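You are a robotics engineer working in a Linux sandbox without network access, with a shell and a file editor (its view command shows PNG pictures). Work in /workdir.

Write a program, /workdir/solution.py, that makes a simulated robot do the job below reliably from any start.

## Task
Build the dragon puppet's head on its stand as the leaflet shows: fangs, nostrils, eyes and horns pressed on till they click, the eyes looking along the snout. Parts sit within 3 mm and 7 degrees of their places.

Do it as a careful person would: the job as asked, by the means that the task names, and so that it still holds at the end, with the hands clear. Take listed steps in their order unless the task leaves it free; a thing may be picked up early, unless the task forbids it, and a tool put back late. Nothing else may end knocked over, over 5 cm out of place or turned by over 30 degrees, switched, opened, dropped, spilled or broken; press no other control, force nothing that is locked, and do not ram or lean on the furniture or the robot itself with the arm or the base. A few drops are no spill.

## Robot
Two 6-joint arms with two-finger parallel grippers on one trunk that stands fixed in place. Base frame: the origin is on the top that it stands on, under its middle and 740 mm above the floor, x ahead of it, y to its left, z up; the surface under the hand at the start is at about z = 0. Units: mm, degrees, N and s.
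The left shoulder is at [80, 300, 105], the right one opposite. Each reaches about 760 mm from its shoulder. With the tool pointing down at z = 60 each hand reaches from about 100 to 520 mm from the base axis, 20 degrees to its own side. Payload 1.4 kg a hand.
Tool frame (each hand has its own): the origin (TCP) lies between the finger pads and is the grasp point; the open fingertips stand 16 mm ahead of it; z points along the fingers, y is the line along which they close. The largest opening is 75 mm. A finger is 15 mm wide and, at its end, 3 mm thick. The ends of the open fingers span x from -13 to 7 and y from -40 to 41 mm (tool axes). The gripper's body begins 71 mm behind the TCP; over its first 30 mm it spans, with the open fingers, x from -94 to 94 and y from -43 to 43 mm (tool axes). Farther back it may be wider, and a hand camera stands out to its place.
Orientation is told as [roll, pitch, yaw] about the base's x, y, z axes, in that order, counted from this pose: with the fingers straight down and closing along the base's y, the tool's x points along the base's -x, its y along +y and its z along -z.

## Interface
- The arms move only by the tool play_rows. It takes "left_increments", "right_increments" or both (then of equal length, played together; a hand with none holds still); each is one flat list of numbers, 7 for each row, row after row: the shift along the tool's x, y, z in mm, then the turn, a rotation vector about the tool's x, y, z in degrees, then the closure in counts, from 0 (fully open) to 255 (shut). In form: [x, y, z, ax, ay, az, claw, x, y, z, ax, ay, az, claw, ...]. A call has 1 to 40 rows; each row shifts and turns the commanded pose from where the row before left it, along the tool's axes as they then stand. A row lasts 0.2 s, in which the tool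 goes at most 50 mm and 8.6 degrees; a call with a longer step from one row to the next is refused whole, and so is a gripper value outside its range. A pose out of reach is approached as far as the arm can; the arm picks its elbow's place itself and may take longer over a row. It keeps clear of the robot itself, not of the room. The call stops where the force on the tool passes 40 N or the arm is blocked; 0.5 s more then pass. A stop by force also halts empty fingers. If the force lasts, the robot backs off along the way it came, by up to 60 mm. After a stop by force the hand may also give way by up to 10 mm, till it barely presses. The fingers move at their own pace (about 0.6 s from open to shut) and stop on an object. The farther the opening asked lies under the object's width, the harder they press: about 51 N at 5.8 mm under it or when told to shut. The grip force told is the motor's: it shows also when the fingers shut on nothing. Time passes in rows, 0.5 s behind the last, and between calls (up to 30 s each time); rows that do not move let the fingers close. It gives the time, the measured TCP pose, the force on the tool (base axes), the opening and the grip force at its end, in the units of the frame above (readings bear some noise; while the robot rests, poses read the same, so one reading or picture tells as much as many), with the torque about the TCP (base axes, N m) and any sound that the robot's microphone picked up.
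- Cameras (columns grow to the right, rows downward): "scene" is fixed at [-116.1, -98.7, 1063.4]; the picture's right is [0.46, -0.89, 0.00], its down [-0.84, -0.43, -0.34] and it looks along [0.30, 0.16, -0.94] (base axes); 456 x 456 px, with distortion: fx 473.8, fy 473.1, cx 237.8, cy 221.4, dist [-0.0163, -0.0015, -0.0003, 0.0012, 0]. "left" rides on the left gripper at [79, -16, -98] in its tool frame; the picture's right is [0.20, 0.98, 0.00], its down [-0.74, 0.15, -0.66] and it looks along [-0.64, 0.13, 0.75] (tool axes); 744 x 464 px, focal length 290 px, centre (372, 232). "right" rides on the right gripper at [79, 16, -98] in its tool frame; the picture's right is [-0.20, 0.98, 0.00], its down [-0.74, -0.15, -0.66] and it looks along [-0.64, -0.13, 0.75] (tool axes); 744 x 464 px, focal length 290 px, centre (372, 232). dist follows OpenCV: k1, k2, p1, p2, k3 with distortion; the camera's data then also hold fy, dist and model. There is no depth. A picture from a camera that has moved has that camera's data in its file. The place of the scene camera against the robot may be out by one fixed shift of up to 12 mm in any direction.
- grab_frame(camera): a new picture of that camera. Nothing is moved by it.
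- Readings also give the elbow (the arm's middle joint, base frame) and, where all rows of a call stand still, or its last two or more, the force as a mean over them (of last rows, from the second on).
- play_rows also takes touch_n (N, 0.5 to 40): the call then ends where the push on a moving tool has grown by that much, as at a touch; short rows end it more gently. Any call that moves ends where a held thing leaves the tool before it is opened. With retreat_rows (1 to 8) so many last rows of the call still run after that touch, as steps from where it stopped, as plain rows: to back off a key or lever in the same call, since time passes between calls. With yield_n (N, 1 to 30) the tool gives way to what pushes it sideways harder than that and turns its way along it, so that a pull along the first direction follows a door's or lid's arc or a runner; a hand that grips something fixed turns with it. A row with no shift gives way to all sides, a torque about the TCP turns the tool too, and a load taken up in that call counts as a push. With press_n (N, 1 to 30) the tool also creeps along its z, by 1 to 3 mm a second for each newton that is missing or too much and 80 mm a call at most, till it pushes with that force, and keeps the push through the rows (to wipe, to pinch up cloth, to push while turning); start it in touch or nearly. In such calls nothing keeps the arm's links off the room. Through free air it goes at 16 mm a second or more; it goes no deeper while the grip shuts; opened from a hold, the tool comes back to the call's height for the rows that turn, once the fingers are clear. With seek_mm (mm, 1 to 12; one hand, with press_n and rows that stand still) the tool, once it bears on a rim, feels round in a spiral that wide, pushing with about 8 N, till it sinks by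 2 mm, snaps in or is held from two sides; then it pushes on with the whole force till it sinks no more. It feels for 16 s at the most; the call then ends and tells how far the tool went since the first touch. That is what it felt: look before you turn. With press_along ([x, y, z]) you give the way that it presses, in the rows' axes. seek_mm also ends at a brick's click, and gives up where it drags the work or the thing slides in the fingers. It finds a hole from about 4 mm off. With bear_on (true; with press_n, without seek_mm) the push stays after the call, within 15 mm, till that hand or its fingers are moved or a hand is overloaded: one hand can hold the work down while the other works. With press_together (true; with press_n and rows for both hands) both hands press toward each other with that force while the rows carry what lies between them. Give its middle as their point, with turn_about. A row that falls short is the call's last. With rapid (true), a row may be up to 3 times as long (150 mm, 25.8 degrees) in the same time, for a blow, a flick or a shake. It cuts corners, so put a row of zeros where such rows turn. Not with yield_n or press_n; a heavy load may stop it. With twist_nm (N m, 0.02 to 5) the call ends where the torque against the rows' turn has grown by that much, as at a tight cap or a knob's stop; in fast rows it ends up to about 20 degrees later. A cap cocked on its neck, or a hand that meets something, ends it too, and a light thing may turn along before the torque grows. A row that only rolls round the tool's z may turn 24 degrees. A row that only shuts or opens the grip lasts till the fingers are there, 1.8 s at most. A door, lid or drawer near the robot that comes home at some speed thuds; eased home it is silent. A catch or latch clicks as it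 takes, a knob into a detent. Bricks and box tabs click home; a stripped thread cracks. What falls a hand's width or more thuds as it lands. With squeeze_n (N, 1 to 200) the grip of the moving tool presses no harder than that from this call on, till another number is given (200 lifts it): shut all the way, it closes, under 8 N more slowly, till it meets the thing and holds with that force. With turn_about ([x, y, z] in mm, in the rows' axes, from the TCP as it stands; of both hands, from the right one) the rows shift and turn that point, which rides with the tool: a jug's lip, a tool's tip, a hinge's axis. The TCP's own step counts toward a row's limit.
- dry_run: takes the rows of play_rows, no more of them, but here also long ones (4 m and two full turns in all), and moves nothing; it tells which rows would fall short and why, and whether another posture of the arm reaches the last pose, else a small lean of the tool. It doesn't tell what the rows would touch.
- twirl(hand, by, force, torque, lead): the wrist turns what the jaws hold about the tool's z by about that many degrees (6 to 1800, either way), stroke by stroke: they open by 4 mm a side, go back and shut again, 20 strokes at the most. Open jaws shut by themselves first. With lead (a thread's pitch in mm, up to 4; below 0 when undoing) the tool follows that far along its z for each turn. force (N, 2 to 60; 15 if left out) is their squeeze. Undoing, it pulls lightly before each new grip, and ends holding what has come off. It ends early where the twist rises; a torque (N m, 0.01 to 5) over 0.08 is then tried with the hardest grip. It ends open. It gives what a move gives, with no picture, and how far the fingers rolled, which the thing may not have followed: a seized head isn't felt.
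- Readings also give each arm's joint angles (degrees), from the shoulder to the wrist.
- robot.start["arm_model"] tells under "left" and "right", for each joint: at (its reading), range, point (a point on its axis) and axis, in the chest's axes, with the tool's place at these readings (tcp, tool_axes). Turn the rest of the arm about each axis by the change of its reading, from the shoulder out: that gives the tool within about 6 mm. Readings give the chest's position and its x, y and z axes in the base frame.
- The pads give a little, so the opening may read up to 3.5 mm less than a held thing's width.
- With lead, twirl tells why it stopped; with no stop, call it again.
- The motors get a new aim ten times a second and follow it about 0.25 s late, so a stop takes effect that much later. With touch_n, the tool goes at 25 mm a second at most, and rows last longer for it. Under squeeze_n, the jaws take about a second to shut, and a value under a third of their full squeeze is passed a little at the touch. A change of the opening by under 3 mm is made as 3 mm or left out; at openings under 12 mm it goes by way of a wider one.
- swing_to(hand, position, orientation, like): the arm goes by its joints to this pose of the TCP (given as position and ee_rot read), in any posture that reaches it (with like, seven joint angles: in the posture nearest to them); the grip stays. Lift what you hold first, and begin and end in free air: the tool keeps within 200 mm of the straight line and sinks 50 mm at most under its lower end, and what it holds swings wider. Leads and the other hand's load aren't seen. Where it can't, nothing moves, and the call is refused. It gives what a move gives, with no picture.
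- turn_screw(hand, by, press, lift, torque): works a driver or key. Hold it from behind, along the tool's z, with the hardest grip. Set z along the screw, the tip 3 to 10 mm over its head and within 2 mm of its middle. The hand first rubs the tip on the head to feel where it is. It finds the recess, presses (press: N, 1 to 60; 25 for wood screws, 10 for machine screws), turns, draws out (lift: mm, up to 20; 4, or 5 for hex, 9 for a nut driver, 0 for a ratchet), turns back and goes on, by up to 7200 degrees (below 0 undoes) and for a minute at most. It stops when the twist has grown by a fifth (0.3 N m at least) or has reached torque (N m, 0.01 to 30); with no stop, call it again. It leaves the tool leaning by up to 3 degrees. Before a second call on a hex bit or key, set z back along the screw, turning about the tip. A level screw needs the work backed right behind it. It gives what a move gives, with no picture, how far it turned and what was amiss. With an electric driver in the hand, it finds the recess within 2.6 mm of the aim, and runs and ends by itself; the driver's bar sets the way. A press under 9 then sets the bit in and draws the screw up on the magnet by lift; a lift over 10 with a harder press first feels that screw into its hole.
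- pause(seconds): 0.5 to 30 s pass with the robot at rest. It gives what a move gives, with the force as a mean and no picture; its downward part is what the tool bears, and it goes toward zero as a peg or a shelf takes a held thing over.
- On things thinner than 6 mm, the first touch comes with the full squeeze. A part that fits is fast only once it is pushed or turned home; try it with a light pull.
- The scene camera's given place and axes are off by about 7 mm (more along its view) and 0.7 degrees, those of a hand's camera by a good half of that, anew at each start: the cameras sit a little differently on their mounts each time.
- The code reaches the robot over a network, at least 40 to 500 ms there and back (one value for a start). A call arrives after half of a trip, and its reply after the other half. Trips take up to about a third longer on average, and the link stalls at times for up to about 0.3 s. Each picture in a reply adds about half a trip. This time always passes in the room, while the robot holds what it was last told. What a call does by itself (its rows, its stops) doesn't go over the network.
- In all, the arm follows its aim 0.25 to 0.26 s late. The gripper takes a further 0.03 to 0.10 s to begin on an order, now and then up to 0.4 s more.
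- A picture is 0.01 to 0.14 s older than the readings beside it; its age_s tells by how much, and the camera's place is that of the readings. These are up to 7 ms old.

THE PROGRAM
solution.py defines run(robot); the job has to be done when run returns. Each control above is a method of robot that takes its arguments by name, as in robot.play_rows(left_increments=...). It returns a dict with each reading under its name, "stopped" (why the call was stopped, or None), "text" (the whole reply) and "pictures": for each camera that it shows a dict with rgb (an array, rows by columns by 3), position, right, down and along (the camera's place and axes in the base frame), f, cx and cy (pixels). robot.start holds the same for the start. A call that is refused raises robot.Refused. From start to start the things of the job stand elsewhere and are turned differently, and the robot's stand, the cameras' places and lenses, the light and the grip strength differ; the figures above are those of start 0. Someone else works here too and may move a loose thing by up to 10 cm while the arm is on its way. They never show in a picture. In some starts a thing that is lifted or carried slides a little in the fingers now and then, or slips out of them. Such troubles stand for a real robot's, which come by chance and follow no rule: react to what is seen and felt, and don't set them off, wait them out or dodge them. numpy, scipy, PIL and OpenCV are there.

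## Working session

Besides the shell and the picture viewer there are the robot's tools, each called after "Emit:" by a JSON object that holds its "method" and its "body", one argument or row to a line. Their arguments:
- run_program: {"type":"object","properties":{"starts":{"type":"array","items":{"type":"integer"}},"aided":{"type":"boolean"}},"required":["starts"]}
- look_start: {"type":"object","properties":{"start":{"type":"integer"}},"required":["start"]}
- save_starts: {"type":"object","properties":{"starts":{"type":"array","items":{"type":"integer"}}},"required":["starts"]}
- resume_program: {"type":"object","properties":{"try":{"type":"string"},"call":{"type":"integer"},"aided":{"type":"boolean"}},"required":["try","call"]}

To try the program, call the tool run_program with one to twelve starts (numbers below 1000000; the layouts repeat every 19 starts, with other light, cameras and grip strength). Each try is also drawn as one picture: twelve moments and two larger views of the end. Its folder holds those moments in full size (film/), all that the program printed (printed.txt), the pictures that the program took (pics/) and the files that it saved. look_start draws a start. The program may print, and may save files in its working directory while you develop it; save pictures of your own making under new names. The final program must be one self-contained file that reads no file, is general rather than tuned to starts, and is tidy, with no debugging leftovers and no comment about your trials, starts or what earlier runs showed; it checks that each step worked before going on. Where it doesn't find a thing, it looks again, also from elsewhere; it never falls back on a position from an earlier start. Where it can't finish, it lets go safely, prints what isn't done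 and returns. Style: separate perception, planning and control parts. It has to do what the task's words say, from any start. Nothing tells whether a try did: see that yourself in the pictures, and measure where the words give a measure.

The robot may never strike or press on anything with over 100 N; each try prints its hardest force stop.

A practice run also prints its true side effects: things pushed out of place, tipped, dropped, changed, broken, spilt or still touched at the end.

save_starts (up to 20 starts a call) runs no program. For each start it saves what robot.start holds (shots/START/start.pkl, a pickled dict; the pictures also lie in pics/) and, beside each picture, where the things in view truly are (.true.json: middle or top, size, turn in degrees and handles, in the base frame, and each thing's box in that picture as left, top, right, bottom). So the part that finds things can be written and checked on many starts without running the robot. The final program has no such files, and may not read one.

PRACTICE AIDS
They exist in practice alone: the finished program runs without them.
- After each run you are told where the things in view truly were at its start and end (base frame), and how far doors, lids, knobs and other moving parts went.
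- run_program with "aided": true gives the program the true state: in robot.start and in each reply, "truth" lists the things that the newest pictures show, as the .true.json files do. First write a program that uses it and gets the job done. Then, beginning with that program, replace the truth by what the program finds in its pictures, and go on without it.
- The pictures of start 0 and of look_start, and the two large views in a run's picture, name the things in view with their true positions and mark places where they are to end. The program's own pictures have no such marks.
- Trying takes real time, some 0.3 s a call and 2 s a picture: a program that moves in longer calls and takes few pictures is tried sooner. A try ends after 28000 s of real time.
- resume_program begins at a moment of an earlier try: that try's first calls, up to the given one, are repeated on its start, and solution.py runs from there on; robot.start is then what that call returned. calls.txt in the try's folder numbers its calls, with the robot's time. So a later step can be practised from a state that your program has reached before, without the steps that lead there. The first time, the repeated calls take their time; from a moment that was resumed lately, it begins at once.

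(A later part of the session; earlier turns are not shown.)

```bash
cd /workdir && cat src/f_space.py
```

```text
# ======================================================================
# Planning: keeping clear, paths and viewpoints
# ======================================================================

FAR = 36.0
ROOMY = 14.0
CRUISE = 80.0
NO_LOAD = np.zeros((0, 4))
BLANK = np.zeros((464, 744, 0))


@functools.cache
def finger_balls(s):
    tip = np.vstack([block(-4.5, 6.8, 0, 2.6 * s, FINGERTIP, FINGERTIP), block(-34, 7, 0, 8.4 * s, -18, -18)])
    end = np.vstack([block(-4.5, 6.8, 0, 2.6 * s, FINGERTIP, FINGERTIP), block(-18, 7, 0, 5.3 * s, 0, 0)])
    rest = [level(hull.skin(20), 2.5) for hull in FINGERS[s].hulls[1:]]
    return np.vstack([level(Hull(end).skin(4.5), 0.0), level(Hull(tip).skin(10), 0.0)] + rest)


def hand_balls(side, opening, spare=0.0):
    """The hand as a cloud of balls. Those behind the fingers' ends are grown by spare."""
    fingers = [finger_balls(s) + [0, s * opening / 2, 0, 0] for s in (1, -1)]
    balls = np.vstack(fingers + [PALM.balls(26, 6.0), CAMERA_BOX[side].balls(22, 5.0)])
    return level(balls[:, :3], balls[:, 3] + spare * (balls[:, 3] > 0))


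def load_balls(shape, in_hand):
    balls = shape.balls(max(5.0, round(shape.radius / 7)), 0.0)
    return level(apply(in_hand, balls[:, :3]), 0.0)


def from_segment(points, start, end):
    along = (end - start)[:, None]
    offset = points - start[:, None]
    share = np.clip((offset * along).sum(-1) / (along * along).sum(-1), 0, 1)
    return norm(offset - along * share[..., None])


class Space:
    """The things that one arm has to keep clear of."""

    def __init__(self, errors, bodies):
        self.errors, self.bodies, self.boxes = errors, bodies, []
        for body in bodies:
            frame = body.pose()
            for hull in body.shape.hulls:
                centre, extent = apply(frame, hull.centre), np.abs(frame[:3, :3]) @ hull.half
                self.boxes.append((centre, frame[:3, :3], hull.half, hull.rounding, extent))
        self.centres = np.array([box[0] for box in self.boxes])
        self.extents = np.array([box[4] for box in self.boxes])

    def distances(self, points, limit=FAR):
        """Distance from each point to the nearest thing, up to a limit."""
        flat = points.reshape(-1, 3)
        out = np.full(len(flat), limit)
        if not len(flat):
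            return out.reshape(points.shape[:-1])
        low, high = self.centres - self.extents - limit, self.centres + self.extents + limit
        columns = np.ascontiguousarray(flat.T)
        for index in np.nonzero((low < columns.max(1)).all(1) & (high > columns.min(1)).all(1))[0]:
            near = np.nonzero((columns[2] < high[index, 2]) & (columns[1] > low[index, 1]) & (columns[1] < high[index, 1])
                              & (columns[0] > low[index, 0]) & (columns[0] < high[index, 0]))[0]
            if len(near):
                centre, axes, half, rounding, _ = self.boxes[index]
                x, y, z = (np.abs((flat[near] - centre) @ axes) - half + [rounding, rounding, 0]).T
                side = np.hypot(np.maximum(x, 0), np.maximum(y, 0)) + np.minimum(np.maximum(x, y), 0) - rounding
                distance = np.hypot(np.maximum(side, 0), np.maximum(z, 0)) + np.minimum(np.maximum(side, z), 0)
                out[near] = np.minimum(out[near], distance)
        return out.reshape(points.shape[:-1])

    def clearance(self, joints, opening, load=NO_LOAD, spare=0.0):
        """The least gap of the arm, its hand and its load for each row of joint readings."""
        joints = np.atleast_2d(joints)
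        if not len(joints):
            return np.zeros(0)
        tool, points, axes = self.errors.chain_at(joints)
        base, shoulder, elbow, wrist, hand, _ = np.moveaxis(points, 1, 0)
        balls = np.vstack([hand_balls(self.errors.side, opening, spare), load])
        centres = balls[:, :3] @ tool[:, :3, :3].transpose(0, 2, 1) + tool[:, None, :3, 3]
        gaps = [(self.distances(centres) - balls[:, 3]).min(1)]
        links = [shoulder + (elbow - shoulder) * k for k in np.linspace(0.4, 1, 5)]
        links += [elbow + (wrist - elbow) * k for k in np.linspace(0.15, 1, 7)]
        links += [(wrist + hand) / 2] + [hand + k * axes[:, 4] for k in (-35, 0, 35)]
        gaps.append(self.distances(np.stack(links, 1), FAR + 46).min(1) - 46 - 2 * spare)
        # With the wrist over the base's axis, the tool's pose no longer tells the joints.
        gaps.append(((hand - base) * unit(shoulder - base)).sum(1) - 70)
        coarse = np.arange(0, len(balls), 3)
        for start, end, radius in ((base - 105 * Z, base + 10 * Z, 90), (shoulder, elbow, 52),
                                   (elbow, elbow + 0.75 * (wrist - elbow), 34)):
            gaps.append(from_segment(centres[:, coarse], start, end).min(1) - radius)
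        return np.min(gaps, 0)


LEVERS = np.array([7.0, 8.0, 7.0, 4.5, 3.5, 2.5])


def stretch(a, b):
    """About how far (mm) the arm's parts go between two postures."""
    return norm((a - b) * LEVERS)


def between(a, b, step):
    return a + (b - a) * np.linspace(0, 1, int(stretch(a, b) / step) + 2)[:, None]


def find_path(space, start, goal, opening, load, room):
    """Corners of a clear path of the joints. Near its ends it may be as tight as they are."""
    ends = np.array([start, goal])
    tight = np.minimum(space.clearance(ends, opening, load) - 1.0, room)

    def clear(a, b):
        joints = between(a, b, 14)
        needed = np.minimum(room, (tight + 0.06 * stretch(joints[:, None], ends)).min(1))
        return all((space.clearance(joints[k::4], opening, load) > needed[k::4]).all() for k in (2, 0, 1, 3))

    if clear(start, goal):
        return [start, goal]
    trees = [[(start, None)], [(goal, None)]]

    def grow(tree, towards, most):
        node = tree[int(np.argmin(stretch(np.array([node[0] for node in tree]), towards)))]
        distance = stretch(node[0], towards)
        joints = node[0] + (towards - node[0]) * min(1.0, most / max(distance, 1e-6))
        if not clear(node[0], joints):
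            return None
        tree.append((joints, node))
        return tree[-1]

    def trace(node):
        return [] if node is None else trace(node[1]) + [node[0]]

    for attempt in range(1200):
        tree, other = trees[attempt % 2], trees[1 - attempt % 2]
        centre = tree[0][0] + (other[0][0] - tree[0][0]) * RANDOM.random() ** 2 + [0, -10, -5, -5, 0, 0]
        towards = np.clip(centre + RANDOM.normal(size=6) * RANDOM.uniform(4, 40), JOINT_LOW + 3, JOINT_HIGH - 3)
        new = grow(tree, towards, RANDOM.uniform(40, 320))
        met = new and grow(other, new[0], np.inf)
        if met:
            path = trace(new) + trace(met)[-2::-1]
            return shortened(path if attempt % 2 == 0 else path[::-1], clear)
    raise NoWay("no clear path")


def shortened(path, clear):
    out, index = [path[0]], 0
    while index < len(path) - 1:
        index = next(k for k in range(len(path) - 1, index, -1) if k == index + 1 or clear(path[index], path[k]))
        out.append(path[index])
    return out


def raised(space, joints, opening, load, room):
    """The posture straight above at which the hand and its load pass over what lies about, and their height."""
    tool = space.errors.chain_at(joints)[0]
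    lowest = apply(tool, np.vstack([hand_balls(space.errors.side, opening), load])[:, :3])[:, 2].min()
    rises = np.linspace(0, max(CRUISE - lowest, 0), 9)
    postures = space.errors.joints_for(moved_by(tool, rises[:, None] * Z))
    gaps = space.clearance(postures, opening, load)
    clear = reachable(postures, 1) & (gaps > np.minimum(gaps[0] - 0.5 + 0.05 * rises, room))
    last = int(np.cumprod(clear[1:]).sum())
    return postures[last] if rises[last] > 1 else joints, lowest + rises[last]


def high_path(space, start, goal, opening, load, room):
    """A clear path that keeps high over the table, where things may lie that are not known."""
    if stretch(start, goal) < 90:
        return find_path(space, start, goal, opening, load, room)
    ends, heights = zip(*(raised(space, joints, opening, load, room) for joints in (start, goal)))
    floor = Shape([Hull(block(150, 900, -900, 900, -50, min(*heights, CRUISE) - room - 10))])
    higher = Space(space.errors, space.bodies + [fixed("unknown", floor, np.eye(4))])
    if (higher.clearance(ends, opening, load) > np.minimum(space.clearance(ends, opening, load), room) - 0.5).all():
        space = higher
    path = [start] + find_path(space, *ends, opening, load, room) + [goal]
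    return [start] + [joints for before, joints in zip(path, path[1:]) if joints is not before]


def reachable(joints, margin=3.0):
    return joint_margin(joints) > margin


def viewpoints(errors, targets, distances, flattest, count=12000):
    """Joint readings at which the hand's camera has one of the targets in the open part of its picture."""
    rise = RANDOM.uniform(math.sin(math.radians(flattest)), 1, count)
    bearing = RANDOM.uniform(0, 2 * math.pi, count)
    back = np.c_[np.sqrt(1 - rise ** 2)[:, None] * np.c_[np.cos(bearing), np.sin(bearing)], rise]
    ray = np.c_[RANDOM.uniform(-0.55, 0.55, count), RANDOM.uniform(-0.55, -0.3, count), np.ones(count)]
    axes = frames_along(-back, RANDOM.normal(size=(count, 3))) @ frames_along(ray, X).transpose(0, 2, 1)
    eyes = targets[RANDOM.integers(len(targets), size=count)] + back * RANDOM.uniform(*distances, count)[:, None]
    cameras = poses(axes, eyes)
    joints = errors.joints_for(cameras @ inverse(errors.mount))
    good = reachable(joints, 5) & (joints[:, 2] > 36)
    return joints[good], cameras[good]


def in_open_view(cameras, points):
    """For each camera and point, whether it lies in the part of the picture that the hand leaves open."""
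    local = (points - cameras[:, None, :3, 3]) @ cameras[:, :3, :3]
    across, down = (local[..., k] / np.maximum(local[..., 2], 1) for k in (0, 1))
    return (local[..., 2] > 40) & (np.abs(across) < 1.2) & (down > -0.74) & (down < np.maximum(-0.2, np.abs(across) - 0.62))


def covering_views(spaces, cells, distances, times, most, room, seen_from=()):
    """A few postures (side, joints) from which each of the cells is seen the given number of times."""
    options = []
    for side, space in spaces.items():
        joints, cameras = (found[:350] for found in viewpoints(space.errors, cells, distances, 45))
        good = space.clearance(joints, 75) > room
        options += [(side, *pair) for pair in zip(joints[good], cameras[good])]
    if not options:
        return []
    cameras = np.array([option[2] for option in options])
    sight = cameras[:, None, :3, 3] - cells
    worth = in_open_view(cameras, cells) * (unit(sight)[..., 2] > 0.5) * np.clip(2.6 - 1.6 * norm(sight) / distances[1], 0, 1)
    placed = [(body.shape, body.pose()) for body in seen_from]
    if placed:
        for row, camera in zip(worth, cameras):
            shown = np.nonzero(row)[0]
            row[shown[hidden(camera[:3, 3], cells[shown], placed)]] = 0
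    count, chosen = np.zeros(len(cells)), []
    while len(chosen) < most:
        gain = worth @ np.clip(times - count, 0, None) ** 2
        best = gain.argmax()
        if gain[best] < 0.004 * len(cells):
            break
        chosen.append(options[best][:2])
        count += worth[best]
        alike = (unit(sight) * unit(sight[best])).sum(-1)
        worth = worth * np.where(worth[best] > 0, np.clip((1 - alike) / 0.1, 0, 1), 1)
    return chosen


def telling(view, bodies, placed, origin):
    """What a view tells of a common turn (radians, about origin) and shift of the bodies: an information matrix."""
    total = np.zeros((6, 6))
    for body in bodies:
        outline = Outline(view, body, placed, spacing=4.0, most=90)
        if len(outline.local):
            outline.targets = outline.pixels
            rows = outline.misfit()[1]
            rows[:, :3] -= np.cross(origin, rows[:, 3:])
            total += rows.T @ rows / 0.5 ** 2 / (1 + len(rows) / 30)
    return total


def telling_views(space, opening, part, anchors, around, count, taken=(), room=ROOMY):
    """Postures from which an arm's camera tells most about where a part lies against the anchors.

    around lists all bodies that may be in the way, and taken the views that there are already.
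    """
    errors, shape = space.errors, part.shape
    keys = apply(part.pose(), shape.points[shape.points[:, 2] < 12] if anchors else shape.points)
    origin = keys.mean(0)
    levers = np.concatenate([np.cross(np.eye(3), (keys - origin)[:, None]), np.tile(np.eye(3), (len(keys), 1, 1))], 1)
    worth = (levers @ levers.transpose(0, 2, 1)).mean(0) + np.diag([40.0] * 3 + [0.0] * 3)
    placed = [(body.shape, body.pose()) for body in around]

    def gain(view, placed):
        own = telling(view, [part], placed, origin)
        rest = telling(view, anchors, placed, origin) + np.diag([0.004 ** -2] * 3 + [0.7 ** -2] * 3)
        return own - own @ np.linalg.solve(own + rest, own)

    known = np.diag([0.08 ** -2] * 3 + [3.0 ** -2] * 3)
    known = known + sum(gain(view, [(body.shape, body.pose()) for body in view.bodies]) for view in taken)
    near = 95 + 0.4 * shape.radius
    joints, cameras = (found[:700] for found in viewpoints(errors, origin[None], (near, near + 130), 8, 20000))
    clear = np.nonzero(space.clearance(joints, opening) > room)[0][:70]
    gains = []
    for camera in cameras[clear]:
        hand = hand_bodies(Frame(camera @ inverse(errors.mount)), opening)
        gains.append(gain(View(BLANK, 290.0, (372, 232), Frame(camera)), placed + [(body.shape, body.pose()) for body in hand]))
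    postures = []
    while gains and len(postures) < count:
        best = int(np.argmin([np.trace(worth @ np.linalg.inv(known + each)) for each in gains]))
        postures.append(joints[clear[best]])
        known = known + gains[best]
        apart = norm(cameras[clear, :3, 3] - cameras[clear[best], :3, 3]) > 50
        clear, gains = clear[apart], list(itertools.compress(gains, apart))
    return postures
```

```bash
cd /workdir && cat src/g_grasping.py
```

```text
# ======================================================================
# Planning: grips and ways to carry a part
# ======================================================================

STANDOFF = 28.0
HOVER = 2.5
PUSH = 30.0
HOLD_DOWN = 14.0
NUDGE = 32.0
GOOD_ENOUGH, STOPOVER, HANDOVER = 4.5, 2.0, 4.0
HAND_CORNERS = np.array([(104, 0, -93), (104, 0, -126), (-60, 0, -38)] + [(x, y, -66) for x in (-97, -45, 7) for y in (-46, 46)])
SHUT_TIP = block(-4.5, 6.8, -2.7, 2.7, FINGERTIP, FINGERTIP)
FINGER_END = np.array([(x, y, z) for y in (0, 2.8) for x, z in ((6.8, FINGERTIP), (1, FINGERTIP), (-4.5, FINGERTIP))]
                      + [(x, y, z) for x, y, z in ((6.8, 4, 7), (-12, 4, 7), (6.8, 5.6, -2), (-20, 5.6, -2))])

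# Grips: the tool's pose in the part's axes, the part's width, how far to open round it, and what speaks against it.
Grips = collections.namedtuple("Grips", "tools widths openings costs")
# One carry: the arm, its grip, the part's pose before and after, its cost, whether it ends at
# the "seat", on the "ground" or in the other "hand", and the grip that the other hand then takes.
Carry = collections.namedtuple("Carry", "side grip start goal cost to onward", defaults=[None])


def chosen(grips, index):
    return Grips(*(field[index] for field in grips))


def joined(*several):
    return Grips(*map(np.concatenate, zip(*several)))


def spread_out(frames, points):
    """The same points in each of several frames."""
    return points @ frames[:, :3, :3].transpose(0, 2, 1) + frames[:, None, :3, 3]


def pad_margin(x, z):
    """How far points (tool axes) lie within the face of a finger."""
    return np.min([FINGERTIP - 0.7 - z, 6.6 - x, (x + 5 + 0.9 * (13.7 - z)) * 0.74, z + 16], 0)


def grips_in(kind, zone, count):
    """Random grips in a zone of a kind that lie well on the pads and leave the rest of the part alone."""
    across = zone.across * RANDOM.choice([-1, 1], (count, 1))
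    # Cubing draws a share of the directions toward the part's own axes.
    along = unit(np.cross(across, RANDOM.normal(size=(count, 3)) ** RANDOM.choice([1, 1, 3], (count, 1)) + 1e-6))
    axes = np.stack([np.cross(across, along), across, along], -1)
    on_pad = np.c_[RANDOM.uniform(-5, 3, count), np.zeros(count), np.minimum(RANDOM.uniform(2, 14, count), 13)]
    tools = poses(axes, RANDOM.choice(zone.points, count) - (axes @ on_pad[..., None])[..., 0])
    # Fingers that reach below the part's shoulder would meet its seat first, so most are lifted clear of that.
    lowest = (tools[:, 2, :3] @ (FINGER_END * [1, 0, 1]).T).min(1) + tools[:, 2, 3]
    lift = np.maximum(SHOULDERS.get(kind, -np.inf) + RANDOM.uniform(1.3, 3.0, count) - lowest, 0)
    tools[:, 2, 3] += np.where((lift < 7) & (RANDOM.random(count) < 0.8), lift, 0)
    local = (zone.points - tools[:, None, :3, 3]) @ axes
    cover = np.clip(pad_margin(local[..., 0], local[..., 2]) / 2.0, 0, 1).sum(1) / zone.enough
    spare = RANDOM.choice([5.5, 9.0, 14.0], count)
    grips = Grips(tools, np.full(count, zone.width), np.minimum(zone.width + spare, FULL_OPENING),
                  zone.drawback + 5 * (1 - np.minimum(cover, 1)) + 0.4 * (spare < 10) + 1.2 * (spare < 7))
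    grips = chosen(grips, cover > 0.5)
    hand = spread_out(grips.tools, hand_balls("left", zone.width + 1.5)[:, :3])
    near = norm(hand - SHAPES[kind].centre) < SHAPES[kind].radius
    clash = np.zeros(near.shape, bool)
    clash[near] = SHAPES[kind].contains(hand[near], 0.2)
    return chosen(grips, ~clash.any(1))


@functools.cache
def grips_on(kind):
    count = 3000 if kind in SPUN else 9000 if kind == "eye" else 5000
    grips = joined(*(grips_in(kind, zone, count) for zone in ZONES[kind]))
    if kind == "eye":
        spins = poses(turns_about(Z, RANDOM.uniform(0, 360, len(grips.tools))), np.zeros(3))
        grips = grips._replace(tools=spins @ grips.tools)
    return grips


def alike_poses(kind, frame, step=12):
    """All poses that leave a part as it is at this one."""
    if kind not in SPUN:
        return frame @ np.array(sameness(kind))
    towards = Z if abs(frame[2, 2]) < 0.95 else X
    return pose(frames_along(frame[:3, 2], towards), frame[:3, 3]) @ poses(turns_about(Z, np.arange(0, 360, step)), np.zeros(3))


def pushing_aims(chain, point, force):
    """How far beyond its joints an arm has to aim to push with a force at a point."""
    return joint_torques(chain, point, force) / STIFFNESS


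def leverage(chain, place):
    """How far (degrees a newton) the wrist has to aim beyond itself to press a part home."""
    return norm(pushing_aims(chain, place[..., :3, 3], -place[..., :3, 2])[..., 3:])


class Station:
    """Places at which a hand may be on a part. It comes with open fingers along its z, and carries along lift."""

    def __init__(self, space, places, lift, least=0.2, push=0.0, surcharge=0.0):
        self.space, self.places, self.lift, self.least, self.push = space, places, lift, least, push
        self.surcharge = surcharge + np.zeros(len(places))

    def rough_costs(self, grips):
        """For each grip and place what speaks against it, going by the joints and the fingertips alone."""
        errors, tools = self.space.errors, self.places[None] @ grips.tools[:, None]
        lowest = (tools[..., 2, :3] @ HAND_CORNERS.T).min(-1) + tools[..., 2, 3]
        rows, columns = np.nonzero((lowest > 3) & (tools[..., 2, 2] < 0.5))
        joints = backward(errors.side, inverse(errors.ground.pose()) @ tools[rows, columns]) - errors.offsets.value
        good = reachable(joints, 2)
        rows, columns, joints = rows[good], columns[good], joints[good]
        tools = tools[rows, columns]
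        cost = 3 * np.exp(-joint_margin(joints) / 4) + self.surcharge[columns]
        cost[self.space.distances(spread_out(tools, HAND_CORNERS), 4.0).min(1) < 3] = np.inf
        if self.push:
            places = self.places[columns]
            beyond = pushing_aims(errors.chain(joints + errors.offsets.value), places[:, :3, 3], -self.push * places[:, :3, 2])
            cost += 0.05 * norm(beyond[:, 3:]) + 0.2 * np.maximum(0, -joint_margin(joints + beyond))
        for s, widths in itertools.product((1, -1), (grips.widths, grips.openings)):
            live = np.nonzero(np.isfinite(cost))[0]
            ends = (FINGER_END + widths[rows[live], None, None] / 2 * Y) * [1, s, 1]
            room = self.space.distances(spread_out(tools[live], ends), 6.0).min(1)
            cost[live] += np.where(room > self.least, 0.6 * np.exp(-np.maximum(room - self.least, 0)), np.inf)
        costs = np.full((len(grips.tools), len(self.places)), np.inf)
        costs[rows, columns] = cost
        return costs

    def room_costs(self, grips, columns):
        """What more speaks against each grip at its place once the whole arm and its way are reckoned with."""
        tools = self.places[columns] @ grips.tools
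        costs = np.zeros(len(tools))
        for shift, widths in ((0 * Z, grips.openings), (-STANDOFF * tools[:, :3, 2], grips.openings),
                              (-0.4 * STANDOFF * tools[:, :3, 2], grips.openings), (self.lift, grips.widths)):
            for width in np.unique(widths):
                todo = np.nonzero((widths == width) & np.isfinite(costs))[0]
                if len(todo):
                    joints = self.space.errors.joints_for(moved_by(tools, shift)[todo])
                    room = self.space.clearance(joints, width, spare=3.0)
                    costs[todo] += np.where((room > self.least) & reachable(joints, 1.5),
                                            0.4 * np.exp(-np.maximum(room, 0) / 2), np.inf)
        return costs


def best_grips(grips, stations, keep=1, rounds=12):
    """The grips that serve best at all the stations, with their whole costs, and for each its place in each."""
    tables = []
    for station in stations:
        table = station.rough_costs(grips)
        good = np.isfinite(table).any(1)
        grips, tables = chosen(grips, good), [earlier[good] for earlier in tables + [table]]
    sure = [np.full(table.shape, np.inf) for table in tables]
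    for number in range(rounds):
        hope = grips.costs + sum(np.minimum(a, b).min(1) for a, b in zip(tables, sure))
        known = grips.costs + sum(table.min(1) for table in sure)
        open_ = np.nonzero(hope < np.sort(np.r_[known, [np.inf] * keep])[keep - 1] - 0.6)[0]
        if not len(open_):
            break
        rows = open_[np.argsort(hope[open_] + 0.4 * number * RANDOM.random(len(open_)))[:200]]
        for station, table, exact in zip(stations, tables, sure):
            columns = (table[rows] + 0.2 * number * RANDOM.random(table[rows].shape)).argmin(1)
            new = table[rows, columns] < exact[rows].min(1)
            at = rows[new], columns[new]
            exact[at] = table[at] + station.room_costs(chosen(grips, at[0]), at[1])
            table[at] = np.inf
    known = grips.costs + sum(table.min(1) for table in sure)
    best = np.argsort(known)[:min(keep, np.isfinite(known).sum())]
    return chosen(grips._replace(costs=known), best), [table[best].argmin(1) for table in sure]


def plan_poke(space, spots, way, force):
    """A tool pose at which shut fingers can push on one of the spots along a way, and that spot."""
    count = 6000
    axes = frames_along(way + RANDOM.normal(size=(count, 3)) * 0.45, RANDOM.normal(size=(count, 3)))
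    corners = SHUT_TIP @ axes.transpose(0, 2, 1)
    touched = RANDOM.choice(spots, count)
    tools = poses(axes, touched - corners.mean(1) - np.ptp(corners @ way, axis=1)[:, None] / 2 * way)
    joints, back = (space.errors.joints_for(moved_by(tools, -way * height)) for height in (6, STANDOFF))
    beyond = pushing_aims(space.errors.chain_at(joints), touched, force * way)
    margin = np.min([joint_margin(each) for each in (joints, back, joints + beyond)], 0)
    costs = np.where((margin > 2) & (axes[:, :, 2] @ way > 0.55), 3 * np.exp(-np.abs(margin) / 5), np.inf)
    costs += 2 * (1 - axes[:, :, 2] @ way) + 0.05 * norm(beyond[:, 3:])
    best = np.argsort(costs)[:min(400, np.isfinite(costs).sum())]
    things = Space(space.errors, [body for body in space.bodies if body.kind not in ("arm", "finger")])
    robot = Space(space.errors, [body for body in space.bodies if body.kind in ("arm", "finger")])
    for postures in (joints[best], back[best]):
        room, apart = things.clearance(postures, 0.0, spare=3.0), robot.clearance(postures, 0.0)
        costs[best] += np.where((room > 2.5) & (apart > 15), 6 * np.exp(-np.abs(apart - 15) / 6), np.inf)
    if not np.isfinite(costs[best]).any():
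        raise NoWay("there is no room for a hand to push")
    index = best[costs[best].argmin()]
    return tools[index], touched[index]


def plan_nudge(space, body, ground):
    """A tool pose from which shut fingers can sweep a part into more room, their shift, and its cost."""
    count, centre = 3000, body.centre()
    points, floor = apply(body.pose(), body.shape.balls(2.0, 0.0)[:, :3]), ground(centre[None])[0]
    points = RANDOM.permutation(points)[:300]
    ways = turns_about(Z, np.arange(0, 360, 10)) @ X
    others = Space(None, [other for other in space.bodies if other.kind != "table" and (other.kind != "mat" or not floor)])
    rooms = np.array([others.distances(points + step * ways[:, None]).min(1) for step in (0, 6, 15, NUDGE)])
    strain = np.min([np.abs(norm((centre + NUDGE * ways - arm_base(side))[:, :2]) - 330) for side in SIDES], 0)
    drawbacks = np.where((rooms[1:] > np.minimum(rooms[0] - 0.3, 5)).all(0) & (ground(centre + 1.5 * NUDGE * ways) == floor),
                         strain / 15 - np.minimum(rooms[-1], 16) / 2, np.inf)
    index = RANDOM.integers(len(ways), size=count)
    ways, heights = ways[index], RANDOM.uniform(floor + 1, points[:, 2].max() - 1.6, count)
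    axes = frames_along(RANDOM.normal(size=(count, 3)) * 0.4 - Z, RANDOM.normal(size=(count, 3)))
    tips = SHUT_TIP @ axes.transpose(0, 2, 1)
    in_lane = (points[:, 2] > heights[:, None]) & (np.abs(np.cross(ways, Z) @ (points - centre).T) < 7)
    behind = np.where(in_lane, ways @ (centre - points).T, 0).max(1) + np.ptp(tips @ ways[..., None], axis=1)[:, 0] / 2 + 2.5
    places = (centre - behind[:, None] * ways - tips.mean(1)) * [1, 1, 0] + (heights - tips[..., 2].min(1))[:, None] * Z
    tools = poses(axes, places)
    stages = [space.errors.joints_for(moved_by(tools, shift))
              for shift in (0 * Z, STANDOFF * Z, 0.3 * NUDGE * ways, NUDGE * ways, NUDGE * ways + STANDOFF * Z)]
    costs = drawbacks[index] + 4 * (heights - floor) / (points[:, 2].max() - floor) + 3 * (axes[:, :, 2] * ways).sum(1) ** 2
    costs[~np.all([reachable(joints) for joints in stages], 0) | ~in_lane.any(1)] = np.inf
    costs[space.distances(spread_out(tools, SHUT_TIP), 3.0).min(1) < 0.3] = np.inf
    best = np.argsort(costs)[:min(300, np.isfinite(costs).sum())]
    for joints in stages:
        best = best[space.clearance(joints[best], 0.0, spare=3.0) > 0.3]
    return [(tools[k], NUDGE * ways[k], costs[k]) for k in best[:1]]


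def resting(kind, up, yaw, spot):
    """The pose of a kind that lies on a spot with its direction up pointing up."""
    shape, rotation = SHAPES[kind], turn(yaw * Z) @ turn_onto(up, Z)
    return pose(rotation, spot + (shape.centre @ up - (shape.points @ up).min()) * Z - rotation @ shape.centre)


def askew(kind, rest, tilt):
    """A resting pose tilted by a rotation vector, still touching the ground."""
    shape = SHAPES[kind]
    tilted = turned_about(rest, turn(tilt), apply(rest, shape.centre))
    return shifted(tilted, (apply(rest, shape.points)[:, 2].min() - apply(tilted, shape.points)[:, 2].min()) * Z)


def fallen(kind, frame):
    """The pose that a part comes to rest in when it is let go askew."""
    tilt = angle_between(frame[:3, 2], Z)
    change = min((tilt - angle_between(up, Z) for up, _ in RESTS[kind]), key=abs)
    return askew(kind, frame, change * unit(np.cross(frame[:3, 2], Z))) if kind in TURNED else frame


def between_hands(side, opening, other_tools, other_opening):
    """About the least gap between one hand and the other at each of some poses in its axes."""
    bodies = hand_bodies(Frame(np.eye(4)), opening) + [fixed("arm", CAMERA_BOX[side], np.eye(4))]
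    balls = hand_balls(OTHER[side], other_opening)
    centres = spread_out(other_tools, balls[:, :3])
    gaps = [body.shape.outside(centres - body.pose()[:3, 3]) - (8 if body.kind == "arm" else 0) for body in bodies]
    return (np.min(gaps, 0) - balls[:, 3]).min(1)


def hand_pairs(kind, side, givers, takers):
    """Yields grips in which both hands can be on a part, the best first: the giver's index, the taker, their cost."""
    first, second = (RANDOM.integers(len(grips.costs), size=30000) for grips in (givers, takers))
    same = np.array(sameness(kind)) if kind not in SPUN else alike_poses(kind, np.eye(4))
    takers = chosen(takers, second)._replace(tools=RANDOM.choice(same, len(second)) @ takers.tools[second])
    relative = np.linalg.inv(givers.tools)[first] @ takers.tools
    tips = norm(relative[:, :3, 3] + 8 * relative[:, :3, 2] - 8 * Z)
    costs = givers.costs[first] + takers.costs + np.maximum(relative[:, 2, 2], 0)
    order = np.argsort(costs + RANDOM.random(len(costs)))
    order = order[(relative[order, 2, 2] < 0.55) & (tips[order] > 4)][:3000]
    for index in order:
        giver, taker = chosen(givers, first[index]), chosen(takers, index)
        coming = relative[index] @ poses(np.eye(3), -np.array([0, 12, STANDOFF])[:, None] * Z)
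        going = moved_by(relative[index], np.array([0, 12, STANDOFF])[:, None] * Z)
        if all(between_hands(side, *state).min() > 3 for state in (
                (giver.widths, coming[:1], taker.widths), (giver.widths, coming, taker.openings),
                (giver.openings, going, taker.widths))):
            yield first[index], taker, costs[index]


def meeting_pose(kind, grips, spaces):
    """A pose of a part in the air at which both arms can have their grips on it."""
    count = 5000
    rotations = Rotation.random(count, RANDOM).as_matrix()
    middles = RANDOM.uniform([190, -170, 110], [400, 170, 330], (count, 3))
    parts = poses(rotations, middles - rotations @ SHAPES[kind].centre)
    costs, postures = middles[:, 2] / 150, {}
    for side, grip in grips.items():
        postures[side] = [spaces[side].errors.joints_for(parts @ grip.tools @ pose(None, -back * Z)) for back in (0, 45)]
        margin = np.min([joint_margin(joints) for joints in postures[side]], 0)
        costs += np.where(margin > 3, 3 * np.exp(-np.abs(margin) / 8), np.inf)
    best = np.argsort(costs)[:min(60, np.isfinite(costs).sum())]
    for side, grip in grips.items():
        load = load_balls(SHAPES[kind], inverse(grip.tools))
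        for joints in postures[side]:
            best = best[spaces[side].clearance(joints[best], grip.openings, load) > 20]
    for index in best:
        links = link_bodies(ToolFrame(spaces["left"].errors, postures["left"][0][index], 0.0))
        if Space(spaces["right"].errors, links).clearance(postures["right"][0][index], grips["right"].openings)[0] > 20:
            return parts[index]
    raise NoWay("the hands cannot meet")


class CarryPlanner:
    """Finds how a part gets to its seat: at once, by way of the mat, or from hand to hand."""

    def __init__(self, world, seat, body=None, side=None):
        """It plans for a body that is yet to be gripped, or for what the hand on one side holds."""
        self.world, self.body, self.kind, self.seat = world, body, seat.kind, seat
        self.spaces = {each: world.space(each, without=[body]) for each in SIDES}
        goal = world.seat_pose(seat)
        self.seating = {each: Station(space, alike_poses(self.kind, goal), (seat.depth + HOVER + 8) * goal[:3, 2],
                                      0.9 if body else -0.3, 0.5 * PUSH) for each, space in self.spaces.items()}
        if body:
            self.grips, self.start, self.may_seat = grips_on(self.kind), body.pose(), body.sure
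            self.pick_from(alike_poses(self.kind, self.start))
        else:
            held = world.held[side]
            self.grips = Grips(*(np.array([field]) for field in held.grip._replace(tools=inverse(held.in_hand()), costs=0.0)))
            self.start, self.may_seat = world.tools[side].pose() @ held.in_hand(), held.tries < 2
            self.starts, self.picking = self.start[None], {side: []}

    def pick_from(self, starts):
        self.starts, places = starts, moved_by(starts, self.world.settling(self.body) * Z)
        self.picking = {side: [Station(space, places, 20 * Z)] for side, space in self.spaces.items()}

    def carries(self, side, station, to):
        grips, places = best_grips(self.grips, self.picking[side] + [station])
        return [Carry(side, chosen(grips, 0), self.starts[places[0][0] if self.body else 0], station.places[goal],
                      grips.costs[0], to) for goal in places[-1]]

    def direct(self):
        return [carry for side in self.picking if self.may_seat for carry in self.carries(side, self.seating[side], "seat")]

    def outlook(self):
        """About what it costs to bring the body to its seat, and which arm will go for it."""
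        nearer = min(SIDES, key=lambda side: norm(self.start[:3, 3] - arm_base(side)))
        return min([(carry.cost, carry.side) for carry in self.direct()] + [(20.0, nearer)])

    def stopovers(self):
        """Poses in which the part may be let go, how far askew (0 to 1) each is, and which rest it then comes to."""
        kind, spun, options = self.kind, self.kind in SPUN, []
        ways = RESTS[kind] * ((42 if spun else 120) // len(RESTS[kind]))
        for number, ((up, slant), spot) in enumerate(zip(ways, self.world.free_spots(kind, self.body, len(ways)))):
            for rest in alike_poses(kind, resting(kind, up, RANDOM.uniform(0, 360), spot), 30):
                axis = rest[:3, 1] if spun else turn(RANDOM.uniform(0, 360) * Z) @ X
                if not spun or abs(axis[2]) < 0.55:
                    shares = (0, 0.6, -0.6, 1, -1) if slant and abs(axis[2]) < 0.1 else (0,)
                    options += [(askew(kind, rest, share * slant * axis), abs(share), number) for share in shares]
        return map(np.array, zip(*options))

    def prospects(self):
        """Stopovers and, for each arm, grips, all with about what it takes from there till the part is seated."""
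        places, slants, rests = self.stopovers()
        every, spun = grips_on(self.kind), self.kind in SPUN
        some = chosen(every, RANDOM.permutation(len(every.costs))[:300 if spun else 1200])
        grips, tables, ahead = {}, {}, {}
        for side, space in self.spaces.items():
            finals = best_grips(every, [self.seating[side]], 100 if spun else 400)[0]
            grips[side] = joined(finals, some)
            tables[side] = Station(space, places, 20 * Z).rough_costs(grips[side])
            ahead[side] = np.where(np.arange(len(grips[side].costs)) < len(finals.costs), 0.0, np.inf)
        for _ in range(3):
            from_rest = np.full(rests.max() + 1, np.inf)
            for side, table in tables.items():
                costs = (table + (grips[side].costs + ahead[side])[:, None]).min(0)
                np.minimum.at(from_rest, rests[slants == 0], costs[slants == 0])
            from_place = STOPOVER + slants + from_rest[rests]
            ahead = {side: np.minimum(ahead[side], (table + from_place).min(1)) for side, table in tables.items()}
        grips = {side: each._replace(costs=each.costs + ahead[side]) for side, each in grips.items()}
        return places, from_place, {side: chosen(each, np.isfinite(each.costs)) for side, each in grips.items()}

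    def by_way_of_ground(self, side):
        places, costs, _ = self.prospects
        good = np.isfinite(costs)
        return self.carries(side, Station(self.spaces[side], places[good], 20 * Z, surcharge=costs[good]), "ground") \
            if good.any() else []

    def from_hand_to_hand(self, side):
        givers, starts = best_grips(self.grips, self.picking[side], 250) if self.body else (self.grips, [[0]])
        takers = self.prospects[2][OTHER[side]]
        if not len(givers.costs) or not len(takers.costs):
            return []
        for index, taker, cost in itertools.islice(hand_pairs(self.kind, side, givers, takers), 25):
            giver = chosen(givers, index)
            with contextlib.suppress(NoWay):
                goal = meeting_pose(self.kind, {side: giver, OTHER[side]: taker}, self.spaces)
                return [Carry(side, giver, self.starts[starts[0][index]], goal, HANDOVER + cost, "hand", taker)]
        return []

    def options(self):
        options = self.direct()
        for more, wanted in ((self.by_way_of_ground, GOOD_ENOUGH), (self.from_hand_to_hand, GOOD_ENOUGH + HANDOVER + 2)):
            if min((carry.cost for carry in options), default=np.inf) > wanted:
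                options += [carry._replace(cost=0.8 * carry.cost + 0.6) for side in self.picking for carry in more(side)]
        return options

    def plan(self):
        """The best carry. As a last resort, wide open fingers meet a long part askew and turn it as they close."""
        options = self.options()
        for roll in (10, 20) if self.body and self.kind in ("jaw", "skull") else ():
            if not options:
                self.grips = self.grips._replace(openings=np.minimum(self.grips.widths + 12 + 0.6 * roll, FULL_OPENING))
                self.pick_from(self.start @ [turned_about(np.eye(4), turn(s * roll * X), self.body.shape.centre) for s in (1, -1)])
                options = self.options()
        if not options:
            raise NoGrip(f"no way to carry the {self.kind}")
        return min(options, key=lambda carry: carry.cost)

    def plan_nudge(self):
        """The arm that best sweeps the body into more room, its tool's pose before that, and the shift."""
        options = [(side, *nudge) for side, space in self.spaces.items() for nudge in plan_nudge(space, self.body, self.world.ground)]
        if not options or afloat(self.body, self.world.ground) < -5:
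            raise Trouble(f"no way to get at the {self.kind}")
        return min(options, key=lambda option: option[-1])[:-1]

    def plan_release(self):
        """A carry that puts the held part down anywhere."""
        (side,), up = self.picking, self.start[2, :3]
        as_held = [resting(self.kind, up, RANDOM.uniform(0, 360), spot) for spot in self.world.free_spots(self.kind, None, 200)]
        for places in (next(self.stopovers()), np.array(as_held)):
            for carry in self.carries(side, Station(self.spaces[side], places, 20 * Z), "ground"):
                return carry
        raise NoWay(f"there is no place to put the {self.kind} down")

    def plan_press(self):
        """A grip in which to press the body home, such that the other hand can hold the head down."""
        options, goals = [], alike_poses(self.kind, self.world.seat_pose(self.seat))
        for side, space in self.spaces.items():
            grips, (places,) = best_grips(self.grips, [Station(space, goals, 0 * Z, 0.9, 3 * PUSH)], 4)
            options += [Carry(side, chosen(grips, k), goals[place] @ pose(None, Z), goals[place], grips.costs[k], "seat")
                        for k, place in enumerate(places)]
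        for carry in sorted(options, key=lambda carry: carry.cost + RANDOM.random()):
            if self.can_hold_down(carry):
                return carry
        raise Trouble(f"no way to press the {self.kind}")

    def can_hold_down(self, carry):
        spots, errors = self.world.holding_spots(self.seat), self.spaces[carry.side].errors
        if not len(spots) or not self.seat.clicks:
            return True
        arm = arm_bodies(ToolFrame(errors, errors.joints_for(carry.goal @ carry.grip.tools), 0.0), carry.grip.widths)
        space = self.spaces[OTHER[carry.side]]
        with contextlib.suppress(NoWay):
            return plan_poke(Space(space.errors, space.bodies + arm), apply(self.world.base(self.seat).pose(), spots), -Z, HOLD_DOWN)
```

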